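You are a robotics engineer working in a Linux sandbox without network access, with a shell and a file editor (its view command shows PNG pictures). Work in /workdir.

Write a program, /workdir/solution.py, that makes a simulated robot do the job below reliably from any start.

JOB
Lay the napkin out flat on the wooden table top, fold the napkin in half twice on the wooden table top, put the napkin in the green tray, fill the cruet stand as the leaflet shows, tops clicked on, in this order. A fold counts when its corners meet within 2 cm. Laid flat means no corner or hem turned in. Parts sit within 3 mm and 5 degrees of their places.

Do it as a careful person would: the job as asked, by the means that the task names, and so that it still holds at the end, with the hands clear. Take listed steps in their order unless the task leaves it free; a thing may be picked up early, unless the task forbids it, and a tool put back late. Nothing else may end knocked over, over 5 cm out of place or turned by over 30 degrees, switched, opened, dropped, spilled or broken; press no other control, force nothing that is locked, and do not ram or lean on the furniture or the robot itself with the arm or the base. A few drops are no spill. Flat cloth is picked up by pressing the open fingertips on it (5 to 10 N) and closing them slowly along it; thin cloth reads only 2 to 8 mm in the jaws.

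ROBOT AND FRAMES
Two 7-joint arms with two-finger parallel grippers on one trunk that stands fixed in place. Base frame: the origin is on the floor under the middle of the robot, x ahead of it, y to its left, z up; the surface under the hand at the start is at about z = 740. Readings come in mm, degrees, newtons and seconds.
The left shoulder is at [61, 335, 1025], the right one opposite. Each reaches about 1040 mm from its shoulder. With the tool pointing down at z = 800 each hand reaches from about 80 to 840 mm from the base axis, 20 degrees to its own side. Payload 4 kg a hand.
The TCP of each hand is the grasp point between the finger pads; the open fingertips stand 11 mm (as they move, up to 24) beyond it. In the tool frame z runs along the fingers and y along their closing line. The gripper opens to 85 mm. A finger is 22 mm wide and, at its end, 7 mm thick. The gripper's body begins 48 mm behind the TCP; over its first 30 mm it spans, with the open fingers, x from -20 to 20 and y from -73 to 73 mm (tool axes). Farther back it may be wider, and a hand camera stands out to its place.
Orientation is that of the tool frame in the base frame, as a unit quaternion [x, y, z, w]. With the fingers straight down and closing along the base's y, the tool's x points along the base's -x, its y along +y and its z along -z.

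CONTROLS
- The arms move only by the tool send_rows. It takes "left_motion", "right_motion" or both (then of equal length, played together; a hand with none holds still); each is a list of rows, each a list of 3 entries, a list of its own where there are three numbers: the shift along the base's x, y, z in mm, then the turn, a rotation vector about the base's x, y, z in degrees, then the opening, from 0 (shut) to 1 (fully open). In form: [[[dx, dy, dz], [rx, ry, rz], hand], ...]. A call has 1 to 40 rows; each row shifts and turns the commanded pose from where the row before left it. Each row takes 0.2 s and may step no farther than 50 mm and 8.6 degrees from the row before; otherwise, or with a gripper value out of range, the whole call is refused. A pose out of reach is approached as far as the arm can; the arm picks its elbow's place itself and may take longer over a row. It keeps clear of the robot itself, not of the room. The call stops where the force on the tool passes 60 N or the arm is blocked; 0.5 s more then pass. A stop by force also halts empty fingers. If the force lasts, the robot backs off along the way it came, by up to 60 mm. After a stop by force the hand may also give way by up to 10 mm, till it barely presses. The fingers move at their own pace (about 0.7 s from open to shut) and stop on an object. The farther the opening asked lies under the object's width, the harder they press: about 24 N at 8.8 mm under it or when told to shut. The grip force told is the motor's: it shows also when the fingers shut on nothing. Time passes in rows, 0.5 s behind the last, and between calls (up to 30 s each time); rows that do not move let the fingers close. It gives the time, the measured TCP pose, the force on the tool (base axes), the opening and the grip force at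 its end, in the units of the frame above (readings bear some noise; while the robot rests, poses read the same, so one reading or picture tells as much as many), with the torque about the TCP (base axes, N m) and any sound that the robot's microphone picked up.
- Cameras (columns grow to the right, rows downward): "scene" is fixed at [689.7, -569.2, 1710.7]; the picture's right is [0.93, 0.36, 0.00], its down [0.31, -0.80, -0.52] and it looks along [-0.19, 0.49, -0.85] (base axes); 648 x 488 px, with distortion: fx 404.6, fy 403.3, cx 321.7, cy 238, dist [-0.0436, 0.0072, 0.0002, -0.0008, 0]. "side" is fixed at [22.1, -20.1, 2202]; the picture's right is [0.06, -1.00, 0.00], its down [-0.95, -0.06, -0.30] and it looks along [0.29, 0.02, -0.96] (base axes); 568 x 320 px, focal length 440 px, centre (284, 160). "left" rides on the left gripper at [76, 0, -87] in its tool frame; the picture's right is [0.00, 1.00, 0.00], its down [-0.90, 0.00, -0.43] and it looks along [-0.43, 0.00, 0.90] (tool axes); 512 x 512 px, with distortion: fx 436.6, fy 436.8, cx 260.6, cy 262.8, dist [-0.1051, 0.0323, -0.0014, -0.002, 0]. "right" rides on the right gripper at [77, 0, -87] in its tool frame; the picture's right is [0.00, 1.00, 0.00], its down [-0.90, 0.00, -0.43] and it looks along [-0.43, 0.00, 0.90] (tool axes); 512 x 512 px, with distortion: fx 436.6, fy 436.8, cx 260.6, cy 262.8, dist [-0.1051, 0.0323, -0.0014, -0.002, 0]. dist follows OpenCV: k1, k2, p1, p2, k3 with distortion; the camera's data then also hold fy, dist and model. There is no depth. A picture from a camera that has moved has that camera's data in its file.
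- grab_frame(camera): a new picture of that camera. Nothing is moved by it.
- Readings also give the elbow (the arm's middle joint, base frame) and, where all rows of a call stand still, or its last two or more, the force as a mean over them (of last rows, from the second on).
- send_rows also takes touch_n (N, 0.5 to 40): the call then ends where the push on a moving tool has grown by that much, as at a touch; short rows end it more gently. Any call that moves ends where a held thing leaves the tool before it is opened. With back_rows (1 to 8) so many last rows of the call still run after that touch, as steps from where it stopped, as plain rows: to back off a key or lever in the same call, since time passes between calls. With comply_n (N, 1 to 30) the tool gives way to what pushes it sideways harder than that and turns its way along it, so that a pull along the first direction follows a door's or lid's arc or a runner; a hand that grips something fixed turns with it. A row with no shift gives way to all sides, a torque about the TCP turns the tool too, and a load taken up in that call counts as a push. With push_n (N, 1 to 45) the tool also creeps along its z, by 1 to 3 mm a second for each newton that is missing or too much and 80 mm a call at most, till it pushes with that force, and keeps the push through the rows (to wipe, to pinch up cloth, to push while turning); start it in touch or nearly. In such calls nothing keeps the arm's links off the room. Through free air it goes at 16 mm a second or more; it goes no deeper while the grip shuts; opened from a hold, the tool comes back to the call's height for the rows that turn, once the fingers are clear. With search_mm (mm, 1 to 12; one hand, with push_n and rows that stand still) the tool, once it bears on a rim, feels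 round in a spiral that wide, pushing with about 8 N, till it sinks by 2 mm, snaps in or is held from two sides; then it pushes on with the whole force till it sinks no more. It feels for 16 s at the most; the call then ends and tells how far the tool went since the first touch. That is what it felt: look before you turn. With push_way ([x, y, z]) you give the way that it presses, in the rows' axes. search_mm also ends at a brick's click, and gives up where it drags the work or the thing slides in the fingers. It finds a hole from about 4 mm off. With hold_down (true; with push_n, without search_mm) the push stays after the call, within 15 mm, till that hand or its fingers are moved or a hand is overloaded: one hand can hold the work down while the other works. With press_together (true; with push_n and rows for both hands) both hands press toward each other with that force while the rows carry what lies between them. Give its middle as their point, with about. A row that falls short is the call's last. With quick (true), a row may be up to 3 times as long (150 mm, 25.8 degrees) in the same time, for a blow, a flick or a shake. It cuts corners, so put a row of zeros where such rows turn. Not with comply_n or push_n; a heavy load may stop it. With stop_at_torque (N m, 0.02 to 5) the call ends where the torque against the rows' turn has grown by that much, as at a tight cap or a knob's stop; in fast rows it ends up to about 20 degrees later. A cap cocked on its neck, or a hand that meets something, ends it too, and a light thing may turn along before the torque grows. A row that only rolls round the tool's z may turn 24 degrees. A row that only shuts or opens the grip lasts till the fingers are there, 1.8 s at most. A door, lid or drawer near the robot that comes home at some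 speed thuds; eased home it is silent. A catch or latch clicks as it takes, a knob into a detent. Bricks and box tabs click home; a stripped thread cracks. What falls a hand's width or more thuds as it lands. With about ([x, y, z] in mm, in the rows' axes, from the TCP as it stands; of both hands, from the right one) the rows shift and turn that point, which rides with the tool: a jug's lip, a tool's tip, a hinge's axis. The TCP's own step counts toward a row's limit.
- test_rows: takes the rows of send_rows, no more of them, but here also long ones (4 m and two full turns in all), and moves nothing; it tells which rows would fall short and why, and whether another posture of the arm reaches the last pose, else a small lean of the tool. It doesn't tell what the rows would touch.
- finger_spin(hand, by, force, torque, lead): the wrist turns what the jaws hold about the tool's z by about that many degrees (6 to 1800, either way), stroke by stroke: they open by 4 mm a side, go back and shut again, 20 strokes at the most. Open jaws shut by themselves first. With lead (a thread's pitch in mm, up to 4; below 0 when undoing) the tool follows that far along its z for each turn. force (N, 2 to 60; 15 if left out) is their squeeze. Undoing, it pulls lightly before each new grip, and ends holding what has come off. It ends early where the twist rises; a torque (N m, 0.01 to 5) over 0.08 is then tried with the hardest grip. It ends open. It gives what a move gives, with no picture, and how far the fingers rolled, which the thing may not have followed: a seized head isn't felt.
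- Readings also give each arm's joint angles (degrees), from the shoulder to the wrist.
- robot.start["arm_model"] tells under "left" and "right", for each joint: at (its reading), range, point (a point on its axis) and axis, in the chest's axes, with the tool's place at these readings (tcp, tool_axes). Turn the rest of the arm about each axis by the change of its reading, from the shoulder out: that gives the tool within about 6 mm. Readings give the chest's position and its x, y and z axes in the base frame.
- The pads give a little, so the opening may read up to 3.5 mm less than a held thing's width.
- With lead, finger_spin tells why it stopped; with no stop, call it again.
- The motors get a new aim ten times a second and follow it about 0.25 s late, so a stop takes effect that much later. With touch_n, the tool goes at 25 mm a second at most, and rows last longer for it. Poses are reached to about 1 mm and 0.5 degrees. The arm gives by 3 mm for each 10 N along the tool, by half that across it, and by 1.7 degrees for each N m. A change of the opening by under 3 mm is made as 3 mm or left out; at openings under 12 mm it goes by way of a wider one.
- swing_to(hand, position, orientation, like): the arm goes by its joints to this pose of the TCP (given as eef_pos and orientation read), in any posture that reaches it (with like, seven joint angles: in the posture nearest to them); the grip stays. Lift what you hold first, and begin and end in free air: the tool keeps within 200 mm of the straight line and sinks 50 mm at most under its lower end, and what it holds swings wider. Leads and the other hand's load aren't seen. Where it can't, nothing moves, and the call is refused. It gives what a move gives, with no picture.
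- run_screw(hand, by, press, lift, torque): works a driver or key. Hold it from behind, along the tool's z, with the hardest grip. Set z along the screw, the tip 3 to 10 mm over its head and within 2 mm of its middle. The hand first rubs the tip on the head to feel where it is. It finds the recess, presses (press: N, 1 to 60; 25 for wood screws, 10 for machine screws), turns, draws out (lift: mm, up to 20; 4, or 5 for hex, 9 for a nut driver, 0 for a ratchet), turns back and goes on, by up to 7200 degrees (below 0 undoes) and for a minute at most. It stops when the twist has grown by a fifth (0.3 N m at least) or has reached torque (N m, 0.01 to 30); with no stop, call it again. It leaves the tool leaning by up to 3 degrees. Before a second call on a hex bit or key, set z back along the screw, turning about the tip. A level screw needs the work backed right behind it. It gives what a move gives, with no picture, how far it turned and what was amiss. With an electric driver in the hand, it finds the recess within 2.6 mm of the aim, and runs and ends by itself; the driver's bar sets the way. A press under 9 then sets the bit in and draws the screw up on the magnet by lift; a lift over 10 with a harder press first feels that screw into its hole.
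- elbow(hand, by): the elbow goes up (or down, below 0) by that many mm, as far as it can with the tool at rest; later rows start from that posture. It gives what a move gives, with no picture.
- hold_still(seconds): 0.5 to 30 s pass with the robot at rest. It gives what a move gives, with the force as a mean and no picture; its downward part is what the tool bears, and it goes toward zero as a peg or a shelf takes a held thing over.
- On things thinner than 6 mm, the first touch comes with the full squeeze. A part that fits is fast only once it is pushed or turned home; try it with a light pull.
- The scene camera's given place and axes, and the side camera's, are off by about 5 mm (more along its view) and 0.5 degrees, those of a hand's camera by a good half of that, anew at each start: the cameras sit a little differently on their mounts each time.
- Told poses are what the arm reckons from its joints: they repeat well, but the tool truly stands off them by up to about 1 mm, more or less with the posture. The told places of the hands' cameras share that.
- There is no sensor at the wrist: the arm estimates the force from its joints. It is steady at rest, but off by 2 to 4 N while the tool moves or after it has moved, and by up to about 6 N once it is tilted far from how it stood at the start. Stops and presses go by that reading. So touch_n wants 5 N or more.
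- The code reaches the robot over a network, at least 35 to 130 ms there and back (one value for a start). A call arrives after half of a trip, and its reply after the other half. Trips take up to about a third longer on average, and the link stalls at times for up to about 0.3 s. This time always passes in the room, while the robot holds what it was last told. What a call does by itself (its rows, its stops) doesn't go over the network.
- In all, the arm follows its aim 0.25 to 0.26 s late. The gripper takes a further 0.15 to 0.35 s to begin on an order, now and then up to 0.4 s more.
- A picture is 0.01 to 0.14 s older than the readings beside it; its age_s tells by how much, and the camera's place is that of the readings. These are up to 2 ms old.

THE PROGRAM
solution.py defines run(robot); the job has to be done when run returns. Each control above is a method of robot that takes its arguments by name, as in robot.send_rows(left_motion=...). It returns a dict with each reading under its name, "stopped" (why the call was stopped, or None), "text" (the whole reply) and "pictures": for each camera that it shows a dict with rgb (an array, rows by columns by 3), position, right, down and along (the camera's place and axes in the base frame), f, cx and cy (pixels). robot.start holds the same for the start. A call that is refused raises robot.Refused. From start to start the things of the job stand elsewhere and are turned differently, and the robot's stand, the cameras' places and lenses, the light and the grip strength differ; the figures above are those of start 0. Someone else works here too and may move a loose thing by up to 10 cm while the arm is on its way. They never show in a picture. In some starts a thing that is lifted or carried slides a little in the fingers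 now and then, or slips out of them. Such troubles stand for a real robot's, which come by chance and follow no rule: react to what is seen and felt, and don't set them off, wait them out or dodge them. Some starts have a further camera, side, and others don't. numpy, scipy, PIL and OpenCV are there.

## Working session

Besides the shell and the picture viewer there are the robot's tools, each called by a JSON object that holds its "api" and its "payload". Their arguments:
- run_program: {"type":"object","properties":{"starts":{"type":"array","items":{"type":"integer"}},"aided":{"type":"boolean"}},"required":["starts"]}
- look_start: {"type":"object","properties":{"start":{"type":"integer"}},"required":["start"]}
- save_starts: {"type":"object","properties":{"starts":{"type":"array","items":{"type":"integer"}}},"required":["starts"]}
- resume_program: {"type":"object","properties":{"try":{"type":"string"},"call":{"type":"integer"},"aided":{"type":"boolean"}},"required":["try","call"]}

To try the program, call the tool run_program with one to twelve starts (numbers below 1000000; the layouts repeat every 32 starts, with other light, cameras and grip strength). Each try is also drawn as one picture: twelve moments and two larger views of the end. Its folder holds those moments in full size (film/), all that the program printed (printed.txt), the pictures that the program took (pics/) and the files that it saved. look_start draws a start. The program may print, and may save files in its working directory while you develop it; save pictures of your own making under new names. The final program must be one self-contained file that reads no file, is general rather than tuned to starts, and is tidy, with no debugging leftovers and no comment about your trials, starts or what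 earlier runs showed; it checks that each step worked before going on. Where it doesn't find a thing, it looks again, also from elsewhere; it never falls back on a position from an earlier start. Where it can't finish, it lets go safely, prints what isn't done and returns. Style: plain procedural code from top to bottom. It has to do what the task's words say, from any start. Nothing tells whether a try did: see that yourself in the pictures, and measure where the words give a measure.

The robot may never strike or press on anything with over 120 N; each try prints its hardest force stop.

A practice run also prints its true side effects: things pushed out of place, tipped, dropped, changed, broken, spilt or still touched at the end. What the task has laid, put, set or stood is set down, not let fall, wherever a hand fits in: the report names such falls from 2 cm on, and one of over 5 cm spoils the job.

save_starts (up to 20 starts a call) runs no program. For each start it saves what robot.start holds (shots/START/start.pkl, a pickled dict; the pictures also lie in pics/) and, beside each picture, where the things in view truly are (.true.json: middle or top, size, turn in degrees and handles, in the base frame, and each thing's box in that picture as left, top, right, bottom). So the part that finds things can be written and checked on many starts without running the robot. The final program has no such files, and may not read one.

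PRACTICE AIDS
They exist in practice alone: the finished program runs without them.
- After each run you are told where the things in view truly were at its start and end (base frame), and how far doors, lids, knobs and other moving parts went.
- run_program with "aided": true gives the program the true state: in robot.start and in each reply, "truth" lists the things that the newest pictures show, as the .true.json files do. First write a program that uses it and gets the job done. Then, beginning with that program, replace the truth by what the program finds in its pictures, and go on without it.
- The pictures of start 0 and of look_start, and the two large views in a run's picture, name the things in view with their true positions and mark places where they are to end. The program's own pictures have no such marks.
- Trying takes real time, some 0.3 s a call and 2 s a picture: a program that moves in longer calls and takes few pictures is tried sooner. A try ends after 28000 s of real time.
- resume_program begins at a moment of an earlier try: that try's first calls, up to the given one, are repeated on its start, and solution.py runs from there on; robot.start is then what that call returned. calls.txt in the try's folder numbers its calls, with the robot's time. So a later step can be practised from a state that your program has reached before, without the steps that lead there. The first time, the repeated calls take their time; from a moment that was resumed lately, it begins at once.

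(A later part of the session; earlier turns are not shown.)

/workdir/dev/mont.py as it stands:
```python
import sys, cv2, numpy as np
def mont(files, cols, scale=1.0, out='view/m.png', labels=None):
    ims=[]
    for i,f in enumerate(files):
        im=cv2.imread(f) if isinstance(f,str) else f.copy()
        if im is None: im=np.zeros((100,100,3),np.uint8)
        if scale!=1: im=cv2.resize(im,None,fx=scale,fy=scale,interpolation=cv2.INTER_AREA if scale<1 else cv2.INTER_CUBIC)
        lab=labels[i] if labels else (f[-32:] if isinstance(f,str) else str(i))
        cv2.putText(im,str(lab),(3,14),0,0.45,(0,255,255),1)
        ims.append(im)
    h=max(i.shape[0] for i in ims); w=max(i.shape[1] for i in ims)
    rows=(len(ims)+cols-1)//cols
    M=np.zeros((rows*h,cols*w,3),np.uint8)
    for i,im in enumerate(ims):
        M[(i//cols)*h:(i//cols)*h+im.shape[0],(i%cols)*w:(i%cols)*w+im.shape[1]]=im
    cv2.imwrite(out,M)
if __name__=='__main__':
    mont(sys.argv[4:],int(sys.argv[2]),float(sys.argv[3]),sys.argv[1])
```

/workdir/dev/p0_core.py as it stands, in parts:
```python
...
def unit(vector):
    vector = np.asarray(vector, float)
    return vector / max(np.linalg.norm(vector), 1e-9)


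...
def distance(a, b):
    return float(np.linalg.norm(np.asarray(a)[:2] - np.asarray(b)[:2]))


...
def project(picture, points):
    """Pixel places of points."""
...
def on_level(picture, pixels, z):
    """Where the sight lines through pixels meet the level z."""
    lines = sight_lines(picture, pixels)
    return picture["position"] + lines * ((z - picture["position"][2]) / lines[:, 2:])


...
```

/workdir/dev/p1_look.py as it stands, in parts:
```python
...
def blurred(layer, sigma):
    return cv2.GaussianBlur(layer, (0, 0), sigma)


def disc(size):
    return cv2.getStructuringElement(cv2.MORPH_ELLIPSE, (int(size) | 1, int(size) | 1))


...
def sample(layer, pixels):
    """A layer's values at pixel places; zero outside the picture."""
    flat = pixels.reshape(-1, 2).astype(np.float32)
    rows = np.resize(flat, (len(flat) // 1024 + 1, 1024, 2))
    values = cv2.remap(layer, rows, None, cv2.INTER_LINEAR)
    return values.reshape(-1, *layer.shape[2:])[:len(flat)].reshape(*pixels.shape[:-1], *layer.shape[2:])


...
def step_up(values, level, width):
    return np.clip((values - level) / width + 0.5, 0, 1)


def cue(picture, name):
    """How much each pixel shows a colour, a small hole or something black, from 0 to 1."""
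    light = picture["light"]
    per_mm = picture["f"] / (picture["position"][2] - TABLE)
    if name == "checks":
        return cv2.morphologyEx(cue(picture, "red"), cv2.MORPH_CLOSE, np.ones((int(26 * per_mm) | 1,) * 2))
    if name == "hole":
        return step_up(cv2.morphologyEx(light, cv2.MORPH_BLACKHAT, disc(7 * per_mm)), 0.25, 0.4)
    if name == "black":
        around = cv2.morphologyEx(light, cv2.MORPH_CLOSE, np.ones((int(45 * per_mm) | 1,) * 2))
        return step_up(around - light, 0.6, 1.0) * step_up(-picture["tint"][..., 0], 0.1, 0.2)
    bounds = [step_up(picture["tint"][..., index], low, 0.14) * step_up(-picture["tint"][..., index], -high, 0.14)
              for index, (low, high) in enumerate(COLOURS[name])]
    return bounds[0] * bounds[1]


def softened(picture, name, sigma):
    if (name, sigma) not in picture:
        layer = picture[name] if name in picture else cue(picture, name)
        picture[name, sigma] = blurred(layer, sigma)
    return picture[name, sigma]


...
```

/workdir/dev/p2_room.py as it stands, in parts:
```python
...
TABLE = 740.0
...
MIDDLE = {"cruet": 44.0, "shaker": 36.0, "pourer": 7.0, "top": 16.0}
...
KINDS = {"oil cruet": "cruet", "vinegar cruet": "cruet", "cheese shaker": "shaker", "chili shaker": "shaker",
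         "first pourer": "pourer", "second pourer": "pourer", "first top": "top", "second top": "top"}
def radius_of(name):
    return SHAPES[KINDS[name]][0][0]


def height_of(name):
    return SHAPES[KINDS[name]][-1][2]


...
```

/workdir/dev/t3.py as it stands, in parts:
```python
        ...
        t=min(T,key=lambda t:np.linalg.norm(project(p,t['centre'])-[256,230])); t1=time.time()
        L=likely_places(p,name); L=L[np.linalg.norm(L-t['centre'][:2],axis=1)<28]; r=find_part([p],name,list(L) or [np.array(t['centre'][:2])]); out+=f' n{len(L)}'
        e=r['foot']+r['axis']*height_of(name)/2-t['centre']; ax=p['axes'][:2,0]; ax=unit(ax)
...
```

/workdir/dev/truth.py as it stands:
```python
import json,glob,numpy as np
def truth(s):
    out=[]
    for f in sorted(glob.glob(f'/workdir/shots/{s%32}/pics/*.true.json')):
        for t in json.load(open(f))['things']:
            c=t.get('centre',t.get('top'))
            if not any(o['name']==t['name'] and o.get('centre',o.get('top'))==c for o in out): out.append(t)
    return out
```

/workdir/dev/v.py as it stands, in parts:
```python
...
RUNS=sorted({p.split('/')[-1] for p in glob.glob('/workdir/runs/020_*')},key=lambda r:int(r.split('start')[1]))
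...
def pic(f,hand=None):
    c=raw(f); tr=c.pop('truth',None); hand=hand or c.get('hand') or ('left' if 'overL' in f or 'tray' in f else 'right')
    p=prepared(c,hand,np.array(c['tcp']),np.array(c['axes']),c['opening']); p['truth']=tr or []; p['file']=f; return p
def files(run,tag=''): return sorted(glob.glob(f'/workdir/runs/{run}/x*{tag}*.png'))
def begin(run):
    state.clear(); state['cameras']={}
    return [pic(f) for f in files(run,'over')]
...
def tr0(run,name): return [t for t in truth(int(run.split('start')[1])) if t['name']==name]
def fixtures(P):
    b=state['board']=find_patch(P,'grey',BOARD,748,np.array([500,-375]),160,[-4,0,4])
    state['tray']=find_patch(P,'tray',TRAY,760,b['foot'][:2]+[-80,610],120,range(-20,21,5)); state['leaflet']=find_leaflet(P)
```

View /workdir/view/m_pourer.png

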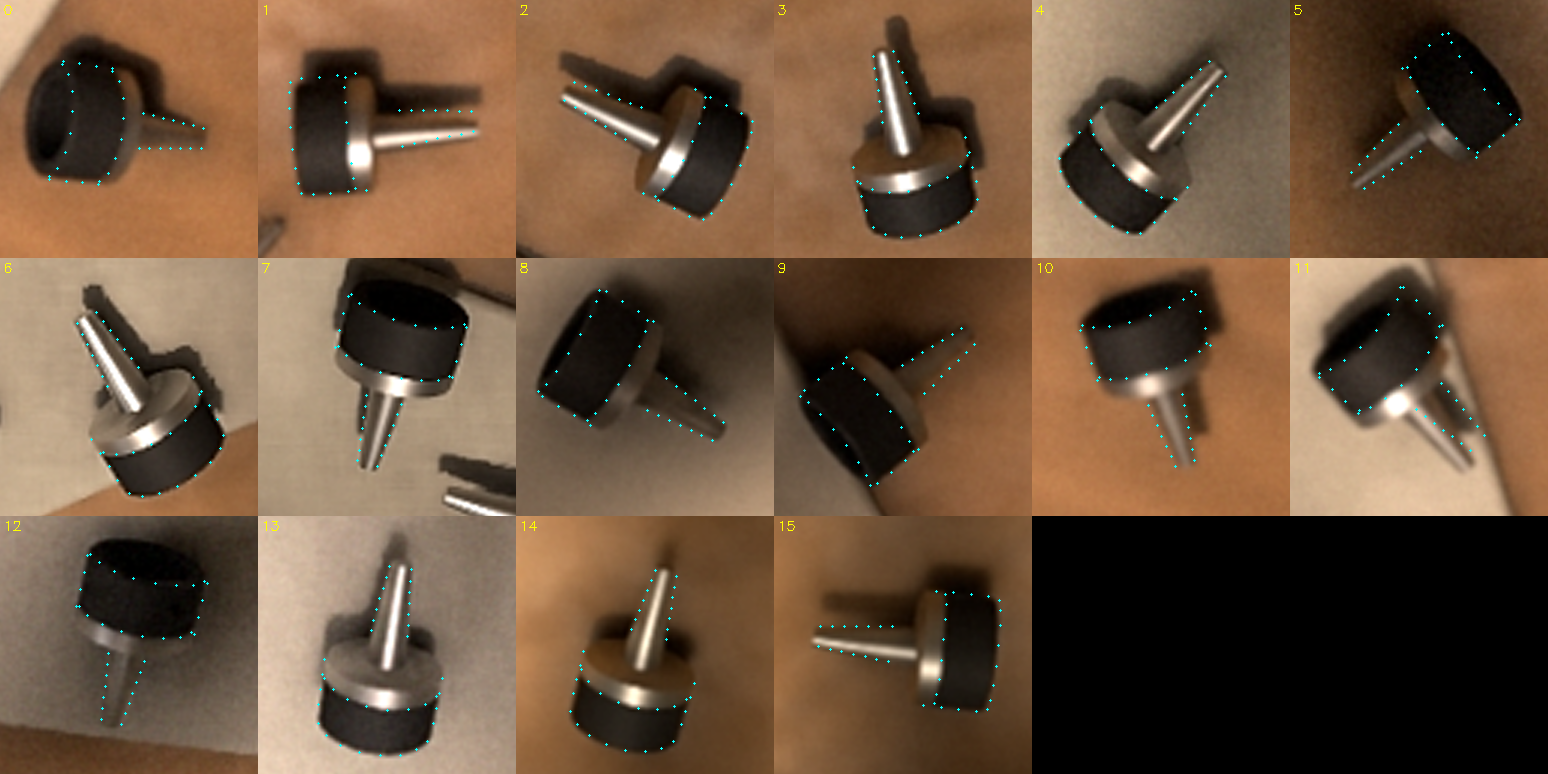

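```bash
cd /workdir/dev; python3 - <<'E'
s=open('p3_find.py').read()
a=s.index('def likely_places'); b=s.index('def find_part')
s=s[:a]+'''def likely_places(picture, name):
    """Places on the table where the cue of a part is strongest."""
    kind = KINDS[name]
    size = int(radius_of(name) * picture["f"] / (picture["position"][2] - TABLE)) | 1
    layer = softened(picture, {"top": "hole", "pourer": "black"}.get(kind, name), 1.0) * picture["clear"]
    layer = cv2.blur(cv2.blur(layer, (size, size)), (size, size))
    rows, columns = np.nonzero((layer == cv2.dilate(layer, np.ones((size, size)))) & (layer > 0.02))
    order = np.argsort(-layer[rows, columns])
    places = on_level(picture, np.vstack([np.c_[columns, rows][order], [0, 0]]), TABLE + 4 + MIDDLE[kind])[:-1]
    free = on_table(places)
    if kind in ("top", "pourer"):
        free &= sample(softened(picture, "checks", 3.0), project(picture, places)) < 0.3
        return list(places[free][:8, :2])
    return [place + depth * unit(place - picture["position"][:2]) for place in places[free][:3, :2] for depth in (0, 20)]


'''+s[b:]
s=s.replace("np.maximum(tilt, 1.4))","np.maximum(tilt, 1.57 if kind == \"pourer\" else 1.43))")
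s=s.replace('''    values, mark = max(fits, key=lambda fit: fit[1])
    feet, axes = resting(kind, values[None])
    return {"foot": feet[0], "axis": axes[0], "score": mark}
''','''    fits.sort(key=lambda fit: -fit[1])
    feet, axes = resting(kind, np.array([values for values, _ in fits]))
    return [{"foot": foot, "axis": axis, "score": mark} for foot, axis, (_, mark) in zip(feet, axes, fits)]
''')
s=s.replace('''    guesses = np.array([[(*(place''','''    places = [place for index, place in enumerate(places) if all(distance(place, other) > 7 for other in places[:index])]
    if not places:
        return []
    guesses = np.array([[(*(place''')
s=s.replace('np.argsort(-rough.max(1))[:3]','np.argsort(-rough.max(1))[:4]')
open('p3_find.py','w').write(s)
s=open('t3.py').read()
s=s.replace("L=L[np.linalg.norm(L-t['centre'][:2],axis=1)<28]; r=find_part([p],name,list(L) or [np.array(t['centre'][:2])]); out+=f' n{len(L)}'","R=find_part([p],name,L); r=min([q for q in R if q['score']>0.8*R[0]['score']],key=lambda q:distance(q['foot']+q['axis']*height_of(name)/2,t['centre'])); out+=f' n{len(L)}'")
open('t3.py','w').write(s)
E
for k in pourer cruet shaker top; do echo $k; python3 t3.py $k | grep s0\\.\\\|s1\\. | sed 's/\[[^]]*\]//' ; cp ../view/m.png ../view/m_$k.png; done
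cat > t4.py <<'E'
from v import *
for run in RUNS:
    P=begin(run); fixtures(P); M=[pic(f) for f in files(run,'mid')]; t1=time.time(); out=''
    for name in ['oil cruet','vinegar cruet','cheese shaker','chili shaker','first top','first pourer']:
        T=tr0(run,{'first top':'shaker top','first pourer':'pourer'}.get(name,name))
        L=[q for p in M+P for q in likely_places(p,name)]; R=find_part(P+M,name,L); out+=f' | {name.split()[-1 if "first" in name else 0][:3]}'
        seen=[]
        for r in R:
            c=r['foot']+r['axis']*height_of(name)/2
            if any(distance(c,q)<15 for q in seen): continue
            seen.append(c); d=min(np.linalg.norm(c-t['centre']) for t in T); out+=f" {r['score']:.2f}"+(f"({d:.0f})" if d<25 else 'x')
    print(run[4:],out,f'{time.time()-t1:.1f}s')
E
python3 t4.py
```

```text
pourer
start0   n8 [1.3 -0.0 0.6] t112/114 s0.76; n7 [2.1 -0.0 0.0] t90/90 s0.69; 0.2s
start5   n8 [-0.3 -0.0 0.0] t90/90 s0.78; n8 [-0.6 0.5 0.0] t90/90 s0.82; 0.2s
start6   n8 [0.6 2.1 -0.0] t90/90 s0.86; n8 [-0.5 1.0 0.0] t90/90 s0.87; 0.2s
start8   n8 [0.6 0.7 0.0] t90/90 s0.80; n8 [0.4 1.0 0.0] t90/90 s0.85; 0.2s
start15   n8 [0.7 -0.9 0.0] t90/90 s0.68; n8 [0.4 -0.9 0.8] t114/118 s0.75; 0.2s
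start16   n8 [-0.7 0.4 0.0] t90/90 s0.77; n8 [2.6 -2.3 -0.3] t94/90 s0.76; 0.2s
start17   n5 [104.4 -35.9 0.0] t90/90 s0.94; n8 [0.6 -1.3 0.0] t90/90 s0.91; 0.2s
start20   n8 [0.2 0.9 0.0] t90/90 s0.65; n8 [0.1 1.0 0.0] t90/90 s0.70; 0.2s
cruet
start0   n2 [0.5 0.9 0.0] t0/0 s0.80; n2 [1.1 -0.5 0.7] t90/90 s0.79; 0.1s
start1   n2 [0.6 0.5 0.0] t0/0 s0.76; n2 [0.6 0.7 0.0] t0/0 s0.80; 0.1s
start4   n2 [-0.2 1.0 0.0] t0/0 s0.81; n2 [-0.5 0.8 0.0] t0/0 s0.76; 0.1s
start5   n2 [-0.6 -0.3 0.0] t0/0 s0.82; n2 [0.1 0.3 0.0] t0/0 s0.81; 0.1s
start6   n2 [0.1 1.5 0.0] t0/0 s0.78; n2 [-0.6 1.3 0.0] t0/0 s0.81; 0.1s
start8   n2 [-0.5 -0.3 0.0] t0/0 s0.81; n2 [-0.2 0.7 0.0] t0/0 s0.77; 0.1s
start15   n2 [0.3 -1.3 0.0] t0/0 s0.77; n2 [0.5 -2.0 0.0] t0/0 s0.73; 0.1s
start16   n2 [-0.8 -0.5 0.0] t0/0 s0.78; n2 [-1.5 -0.0 0.0] t0/0 s0.61; 0.1s
start17   n2 [1.6 -1.6 1.4] t89/90 s0.88; n2 [0.2 -0.9 0.0] t0/0 s0.77; 0.1s
start20   n2 [-0.3 0.1 0.0] t0/0 s0.73; n2 [-0.2 0.9 0.0] t0/0 s0.76; 0.1s
shaker
start0   n2 [-0.3 1.4 0.0] t0/0 s0.74; n6 [-0.6 0.7 0.0] t0/0 s0.78; 0.2s
start4   n2 [0.2 1.1 -0.5] t90/90 s1.05; n4 [-0.8 -0.0 0.0] t0/0 s0.88; 0.1s
start5   n4 [-1.1 0.2 0.0] t0/0 s0.72; n4 [-1.9 0.5 0.0] t0/0 s0.76; 0.1s
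start6   n2 [0.5 1.6 0.0] t0/0 s0.71; n4 [-0.7 1.4 0.0] t0/0 s0.78; 0.1s
start8   n4 [-0.8 0.1 0.0] t0/0 s0.80; n2 [-0.6 0.0 0.0] t0/0 s0.87; 0.1s
start15   n2 [-0.1 -0.9 0.0] t0/0 s0.82; n4 [-0.5 -0.6 0.0] t0/0 s0.87; 0.1s
start16   n2 [-0.5 -1.3 0.0] t0/0 s0.65; n4 [-1.0 -0.4 0.0] t0/0 s0.78; 0.1s
start17   n6 [-0.8 -1.0 0.0] t0/0 s0.67; n2 [2.0 -1.7 1.7] t92/90 s1.01; 0.1s
start20   n2 [-0.7 0.4 0.0] t0/0 s0.80; n2 [-0.5 0.7 0.0] t0/0 s0.80; 0.1s
top
start0   n8 [1.0 0.6 0.0] t0/0 s1.17; n8 [-92.0 -17.7 0.0] t0/0 s0.53; 0.1s
start5   n8 [-0.3 0.7 0.0] t0/0 s1.23; n8 [-0.3 1.0 0.0] t0/0 s1.22; 0.1s
start6   n8 [0.7 1.8 0.0] t0/0 s1.14; n8 [0.6 2.1 0.0] t0/0 s1.17; 0.1s
start8   n8 [-10.0 -0.9 0.0] t0/0 s0.63; n7 [-0.2 0.3 0.7] t13/11 s1.20; 0.1s
start15   n8 [1.7 -0.1 0.0] t0/0 s1.13; n8 [1.4 -0.6 0.0] t0/0 s1.19; 0.1s
start16   n8 [-0.2 -0.1 0.0] t0/0 s1.12; n8 [-0.3 -0.4 0.0] t0/0 s1.11; 0.1s
start17   n8 [1.0 -1.3 0.0] t0/0 s1.09; n8 [8.1 7.6 0.0] t0/0 s0.54; 0.1s
start20   n8 [-12.2 -0.9 0.0] t0/0 s0.65; n6 [6.1 10.8 0.0] t0/0 s0.48; 0.1s
start0  | oil 0.58(1) | vin 0.71(2) | che 0.55(0) 0.37x | chi 0.63(1) | top 0.75(1) 0.49x 0.46x 0.44x | pou 0.65(2) 0.57(5) 0.47x 0.37x 3.8s
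start1  | oil 0.50(1) 0.26x | vin 0.69(3) 0.11x | che 0.57(3) 0.32x | chi 0.63(2) | top 0.91(3) 0.89(4) 0.42x 0.33x | pou 0.54x 0.51(9) 0.47x 0.42x 3.7s
start4  | oil 0.74(2) | vin 0.45(2) | che 0.98(3) 0.38x | chi 0.78(2) | top 1.19(2) 1.12(2) 0.48x | pou 0.67(2) 0.66(0) 0.48x 0.47x 3.4s
start5  | oil 0.70(2) 0.20x | vin 0.72(1) | che 0.67(2) 0.34x | chi 0.60(2) 0.34x | top 1.16(2) 1.10(2) | pou 0.66(2) 0.64(3) 0.49x 0.42x 3.5s
start6  | oil 0.63(3) 0.25x | vin 0.48(2) 0.15x | che 0.74(4) 0.36x | chi 0.72(5) | top 1.13(3) 1.13(4) | pou 0.69(5) 0.63(2) 0.51x 0.39x 3.6s
start8  | oil 0.55(1) 0.26x | vin 0.77(1) | che 0.60(1) | chi 0.91(1) | top 1.24(0) 0.49x 0.35x | pou 0.79(5) 0.67(1) 0.47x 0.46x 3.6s
start9  | oil 0.54(0) | vin 0.73(2) | che 0.67(1) 0.34x | chi 0.66(1) | top 1.17(1) 1.09(1) | pou 0.79(4) 0.69(3) 0.53x 0.47x 3.7s
start15  | oil 0.57(3) 0.27x | vin 0.74(3) | che 0.59(4) | chi 0.54(2) 0.26x | top 1.04(3) 1.03(3) | pou 0.71(4) 0.63(7) 0.49x 0.47x 3.6s
start16  | oil 0.67(1) | vin 0.61(1) | che 0.58(1) 0.38x | chi 0.86(0) | top 0.41x 0.37x | pou 0.65(2) 0.59(1) 0.49x 0.47x 3.6s
start17  | oil 0.70(5) | vin 0.66(3) | che 0.49(4) 0.35x 0.29x | chi 0.99(3) 0.32x | top 1.02(3) 0.46x | pou 0.82(3) 0.74(2) 0.54x 0.50x 3.5s
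start20  | oil 0.62(3) 0.22x 0.19x | vin 0.67(3) | che 0.46(2) 0.33x | chi 0.81(3) | top 0.47x 0.43x 0.37x | pou 0.61(2) 0.58(3) 0.52x 0.48x 3.8s
start26  | oil 0.71(3) | vin 0.66(3) | che 0.50(2) 0.37x | chi 0.99(3) 0.37x | top 0.44x 0.41x 0.39x | pou 0.68(3) 0.55x 0.54(4) 0.51x 3.7s
```

```bash
cd /workdir/dev; python3 - <<'E'
s=open('p1_look.py').read()
s=s.replace('''        return step_up(cv2.morphologyEx(light, cv2.MORPH_BLACKHAT, disc(7 * per_mm)), 0.25, 0.4)
''','''        xx, yy, xy = (cv2.Sobel(blurred(light, per_mm), cv2.CV_32F, *order, scale=0.25) for order in ((2, 0), (0, 2), (1, 1)))
        return step_up(((xx + yy) / 2 - np.hypot((xx - yy) / 2, xy)) * (per_mm ** 2 + 1), 0.08, 0.12)
''')
open('p1_look.py','w').write(s)
s=open('t4.py').read()
s=s.replace("R=find_part(P+M,name,L);","R=find_part(P+M,name,L,[(st['foot'],75)]);").replace("t1=time.time(); out=''","t1=time.time(); out=''; st=search_stand(P+M)").replace("['oil cruet','vinegar cruet','cheese shaker','chili shaker','first top','first pourer']","['first top','first pourer']")
s=s.replace("if d<25 else 'x')","if d<25 else f'x{c[:2].round()}' if len(seen)<4 else 'x')")
open('t4.py','w').write(s)
E
python3 t3.py top | grep s0\\.\\\|s1\\. | sed 's/\[[^]]*\]//'; python3 t4.py
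```

```text
start0   n4 [0.6 0.5 0.0] t0/0 s1.00; n3 [0.1 0.1 0.0] t0/0 s0.94; 0.1s
start5   n5 [-0.6 0.9 0.0] t0/0 s1.05; n3 [-0.5 0.8 0.0] t0/0 s1.06; 0.1s
start6   n5 [0.7 1.8 0.0] t0/0 s0.95; n2 [0.2 1.8 0.0] t0/0 s0.99; 0.1s
start8   n3 [-0.1 0.2 0.0] t0/0 s1.14; n2 [-0.3 0.4 0.7] t13/11 s1.07; 0.1s
start15   n4 [1.9 -0.2 0.0] t0/0 s0.90; n4 [1.0 -0.4 0.0] t0/0 s0.94; 0.1s
start16   n4 [-0.4 -0.2 0.0] t0/0 s0.98; n4 [-0.5 -0.3 0.0] t0/0 s0.95; 0.1s
start17   n4 [0.8 -1.3 0.0] t0/0 s0.91; n2 [0.3 -1.2 0.0] t0/0 s0.90; 0.1s
start20   n3 [-0.1 1.3 0.0] t0/0 s0.99; n1 [-0.2 0.9 0.0] t0/0 s0.96; 0.0s
start0  | top 0.86(1) 0.81(1) 0.35x[ 573. -208.] 0.33x | pou 0.65(2) 0.57(5) 0.47x[332. 209.] 0.37x 1.9s
start1  | top 0.88(3) 0.87(3) 0.40x[ 501. -257.] 0.27x | pou 0.54x[219. 332.] 0.51(9) 0.47x[254. 146.] 0.42x 1.6s
start4  | top 1.04(2) 1.01(2) 0.50x[ 318. -411.] 0.26x | pou 0.67(2) 0.66(0) 0.48x[281. 214.] 0.47x 1.7s
start5  | top 1.03(2) 1.00(2) 0.32x[ 612. -297.] 0.25x | pou 0.66(2) 0.64(3) 0.49x[293. 194.] 0.42x 1.7s
start6  | top 1.02(4) 0.97(3) 0.43x[ 670. -547.] 0.38x | pou 0.69(5) 0.63(2) 0.51x[285. 331.] 0.39x 1.7s
start8  | top 1.08(0) 0.96(1) 0.27x[ 383. -417.] 0.24x | pou 0.79(5) 0.67(1) 0.47x[544. 345.] 0.46x 1.8s
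start9  | top 1.04(1) 1.02(1) 0.45x[ 469. -255.] 0.29x | pou 0.79(4) 0.69(3) 0.53x[233. 366.] 0.47x 1.9s
start15  | top 0.98(3) 0.97(3) 0.37x[ 691. -313.] 0.34x | pou 0.71(4) 0.63(7) 0.49x[370. 315.] 0.47x 1.7s
start16  | top 0.81(1) 0.79(1) 0.21x[507. 371.] 0.21x | pou 0.65(2) 0.59(1) 0.49x[330. 191.] 0.47x 1.7s
start17  | top 0.91(3) 0.89(3) 0.33x[ 685. -591.] 0.29x | pou 0.82(3) 0.74(2) 0.54x[269. 265.] 0.50x 1.7s
start20  | top 0.93(3) 0.92(3) 0.31x[ 420. -592.] 0.27x | pou 0.61(2) 0.58(3) 0.52x[226.  68.] 0.48x 1.9s
start26  | top 0.84(4) 0.78(3) 0.38x[ 552. -385.] 0.33x | pou 0.68(3) 0.55x[220. 339.] 0.54(4) 0.51x 1.9s
```

```bash
cd /workdir; for s in 0 5 6 8 15 20; do grep -A12 '^cap' runs/020_start$s/log.txt | grep -v '^pick\|^--' | grep -v 'down \|grip ' | cut -c1-210 | head -16; done | head -70
```

```text
cap first top err [ 0. -0.  0.] rim z 849.1
  r t=93.2 p=[446.2, -248.3, 839.2] F=[0.5, -1.4, 1.6] o=44.5 g=24.0 st=stopped in row 6 (right hand): the force on the tool changed
    plain right joints allow a turn about the tool's z of: [230.0, -260.0] | stopped in row 6 (right hand): the force on the tool changed by as much as was asked; the commanded pose now lies on the row's line, 
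  r t=95.4 p=[447.7, -248.1, 827.3] F=[-1.5, -1.7, 27.6] o=44.5 g=23.4 st=
    push right joints allow a turn about the tool's z of: [230.0, -260.0]
[('cheese shaker', [446.0, -249.0, 789.0], 0), ('chili shaker', [382.0, -18.0, 763.0], 90), ('shaker top', [447.0, -249.0, 823.0], 0), ('shaker top', [528.0, -486.0, 748.0], 0)]
  r t=103.6 p=[527.6, -485.8, 764.6] F=[0.4, 0.0, 1.0] o=71.0 g=0.0 st=
  r t=105.5 p=[528.0, -486.2, 764.8] F=[0.1, -0.4, 0.4] o=44.5 g=23.4 st=
cap second top err [ 2.4 -0.6  0. ] rim z 839.8
  r t=112.8 p=[384.5, -18.8, 824.3] F=[0.6, 0.0, 0.5] o=44.5 g=24.2 st=
    plain right joints allow a turn about the tool's z of: [190.0, -280.0]
  r t=114.9 p=[388.6, -19.8, 805.9] F=[0.0, -8.1, 28.1] o=44.8 g=23.8 st=
    push right joints allow a turn about the tool's z of: [190.0, -280.0]
[('cheese shaker', [446.0, -249.0, 789.0], 0), ('chili shaker', [383.0, -18.0, 763.0], 90), ('shaker top', [447.0, -249.0, 823.0], 0), ('shaker top', [447.0, -37.0, 749.0], 179)]
[('cruet stand', [397.0, -248.0, 761.0], 0, 134.0), ('oil cruet', [397.0, -297.0, 807.0], 0, -34.0), ('vinegar cruet', [731.0, -324.0, 762.0], 90, 91.0), ('cheese shaker', [446.0, -249.0, 789.0], 0, -71.0), ('c
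real 227.18339943885803
cap first top err [-0.  0.  0.] rim z 850.0
  r t=113.4 p=[380.3, -253.0, 840.1] F=[0.4, -1.3, 0.9] o=44.4 g=32.3 st=stopped in row 6 (right hand): the force on the tool changed
    plain right joints allow a turn about the tool's z of: [250.0, -250.0] | stopped in row 6 (right hand): the force on the tool changed by as much as was asked; the commanded pose now lies on the row's line, 
  r t=115.6 p=[381.9, -252.2, 828.0] F=[-1.9, -2.4, 26.1] o=44.0 g=30.2 st=
    push right joints allow a turn about the tool's z of: [250.0, -250.0]
[('cheese shaker', [380.0, -253.0, 789.0], 0), ('chili shaker', [349.0, -314.0, 789.0], 0), ('shaker top', [381.0, -253.0, 823.0], 0), ('shaker top', [587.0, -377.0, 756.0], 0)]
  r t=123.9 p=[586.0, -377.8, 771.9] F=[-1.1, -1.7, -0.7] o=70.8 g=0.0 st=
  r t=125.8 p=[586.0, -377.7, 772.2] F=[-1.1, -1.8, -0.7] o=44.0 g=31.6 st=
cap second top err [1.6 1.9 0. ] rim z 849.2
  r t=132.4 p=[351.0, -312.4, 841.0] F=[-0.2, -0.7, -0.7] o=44.0 g=30.4 st=stopped in row 6 (right hand): the force on the tool changed
    plain right joints allow a turn about the tool's z of: [270.0, -250.0] | stopped in row 6 (right hand): the force on the tool changed by as much as was asked; the commanded pose now lies on the row's line, 
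  r t=134.6 p=[352.6, -312.8, 828.0] F=[-1.3, -1.5, 17.8] o=43.5 g=30.5 st=
    push right joints allow a turn about the tool's z of: [270.0, -240.0]
[('cheese shaker', [380.0, -253.0, 789.0], 0), ('chili shaker', [349.0, -314.0, 789.0], 0), ('shaker top', [381.0, -253.0, 823.0], 0), ('shaker top', [395.0, -300.0, 782.0], 180)]
[('cruet stand', [394.0, -298.0, 761.0], 0, -118.0), ('oil cruet', [440.0, -284.0, 807.0], 0, -150.0), ('vinegar cruet', [408.0, -345.0, 807.0], 0, -159.0), ('cheese shaker', [380.0, -253.0, 789.0], 0, -117.0),
real 266.91576981544495
cap first top err [ 0. -0.  0.] rim z 841.3
  r t=125.0 p=[403.1, -670.5, 831.3] F=[0.5, 0.0, 1.6] o=44.4 g=27.6 st=stopped in row 6 (right hand): the force on the tool changed
    plain right joints allow a turn about the tool's z of: [260.0, -190.0] | stopped in row 6 (right hand): the force on the tool changed by as much as was asked; the commanded pose now lies on the row's line, 
  r t=127.2 p=[405.5, -671.2, 819.9] F=[-1.9, 4.5, 26.7] o=44.4 g=27.2 st=
    push right joints allow a turn about the tool's z of: [260.0, -190.0]
[('cheese shaker', [404.0, -671.0, 781.0], 0), ('chili shaker', [445.0, -724.0, 781.0], 0), ('shaker top', [404.0, -671.0, 815.0], 0), ('shaker top', [606.0, -408.0, 756.0], 0)]
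  r t=138.0 p=[606.5, -406.5, 771.9] F=[-0.1, -0.4, 0.2] o=71.1 g=0.0 st=
  r t=140.0 p=[606.4, -406.6, 771.7] F=[-0.2, -0.4, 0.2] o=44.4 g=27.2 st=
cap second top err [-2.1 -1.3  0. ] rim z 840.7
  r t=146.6 p=[443.3, -725.7, 840.3] F=[-0.6, -0.9, -0.1] o=44.4 g=27.3 st=stopped in row 4 (right hand): the force on the tool changed
    plain right joints allow a turn about the tool's z of: [250.0, -180.0] | stopped in row 4 (right hand): the force on the tool changed by as much as was asked; the commanded pose now lies on the row's line, 
  r t=162.7 p=[441.6, -719.1, 830.7] F=[1.3, -1.6, 1.0] o=44.4 g=26.9 st=stopped in row 5 (right hand): it sank and bears again, or i
    search right joints allow a turn about the tool's z of: [250.0, -180.0] | the right tool went since the first touch: [-1.7, 6.9, -9.3] | stopped in row 5 (right hand): it sank and bears again, or is held fr
  r t=164.9 p=[444.6, -722.4, 819.6] F=[-0.9, 0.6, 27.4] o=44.4 g=27.4 st=
    push right joints allow a turn about the tool's z of: [250.0, -180.0] | heard: snap
[('cheese shaker', [404.0, -671.0, 781.0], 0), ('chili shaker', [445.0, -724.0, 781.0], 0), ('shaker top', [404.0, -671.0, 815.0], 0), ('shaker top', [445.0, -724.0, 814.0], 0)]
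cap first top err [-0.  0.  0.] rim z 844.6
  r t=99.2 p=[607.9, -242.1, 841.4] F=[1.3, 1.3, 0.2] o=44.5 g=34.8 st=stopped in row 5 (right hand): the force on the tool changed
    plain right joints allow a turn about the tool's z of: [250.0, -180.0] | stopped in row 5 (right hand): the force on the tool changed by as much as was asked; the commanded pose now lies on the row's line, 
  r t=101.4 p=[610.7, -242.6, 834.0] F=[-5.6, 0.3, 27.1] o=44.1 g=34.2 st=
    push right joints allow a turn about the tool's z of: [250.0, -180.0]
[('cheese shaker', [609.0, -244.0, 784.0], 0), ('chili shaker', [783.0, -349.0, 776.0], 0), ('shaker top', [610.0, -243.0, 822.0], 17), ('shaker top', [700.0, -451.0, 752.0], 11)]
[('cruet stand', [446.0, -297.0, 761.0], 0, -89.0), ('oil cruet', [481.0, -263.0, 807.0], 0, -118.0), ('vinegar cruet', [482.0, -332.0, 807.0], 0, -148.0), ('cheese shaker', [609.0, -244.0, 784.0], 0, -130.0), 
real 212.38363480567932
cap first top err [-0.  0.  0.] rim z 841.5
  r t=106.3 p=[363.8, -592.1, 831.6] F=[0.7, 0.2, 1.5] o=44.4 g=27.0 st=stopped in row 6 (right hand): the force on the tool changed
    plain right joints allow a turn about the tool's z of: [230.0, -240.0] | stopped in row 6 (right hand): the force on the tool changed by as much as was asked; the commanded pose now lies on the row's line, 
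  r t=108.5 p=[364.6, -593.1, 820.0] F=[-1.1, 3.4, 28.1] o=44.4 g=27.5 st=
    push right joints allow a turn about the tool's z of: [240.0, -240.0]
[('cheese shaker', [364.0, -592.0, 781.0], 0), ('chili shaker', [363.0, -662.0, 781.0], 0), ('shaker top', [364.0, -593.0, 815.0], 0), ('shaker top', [569.0, -379.0, 756.0], 0)]
  r t=117.2 p=[568.5, -378.5, 773.0] F=[0.8, 0.3, 0.3] o=71.0 g=0.0 st=
  r t=119.0 p=[568.5, -378.5, 773.1] F=[0.6, 0.1, 0.3] o=44.1 g=28.2 st=
cap second top err [-2.5 -0.5  0. ] rim z 842.1
  r t=125.5 p=[361.8, -662.4, 831.8] F=[0.8, 0.5, 1.8] o=44.1 g=27.5 st=stopped in row 6 (right hand): the force on the tool changed
    plain right joints allow a turn about the tool's z of: [240.0, -230.0] | stopped in row 6 (right hand): the force on the tool changed by as much as was asked; the commanded pose now lies on the row's line, 
  r t=127.7 p=[363.0, -663.1, 820.0] F=[-0.5, 2.9, 24.9] o=44.1 g=27.5 st=
    push right joints allow a turn about the tool's z of: [240.0, -230.0] | heard: snap
[('cheese shaker', [364.0, -593.0, 781.0], 0), ('chili shaker', [363.0, -663.0, 781.0], 0), ('shaker top', [364.0, -593.0, 815.0], 0), ('shaker top', [363.0, -663.0, 814.0], 0)]
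```

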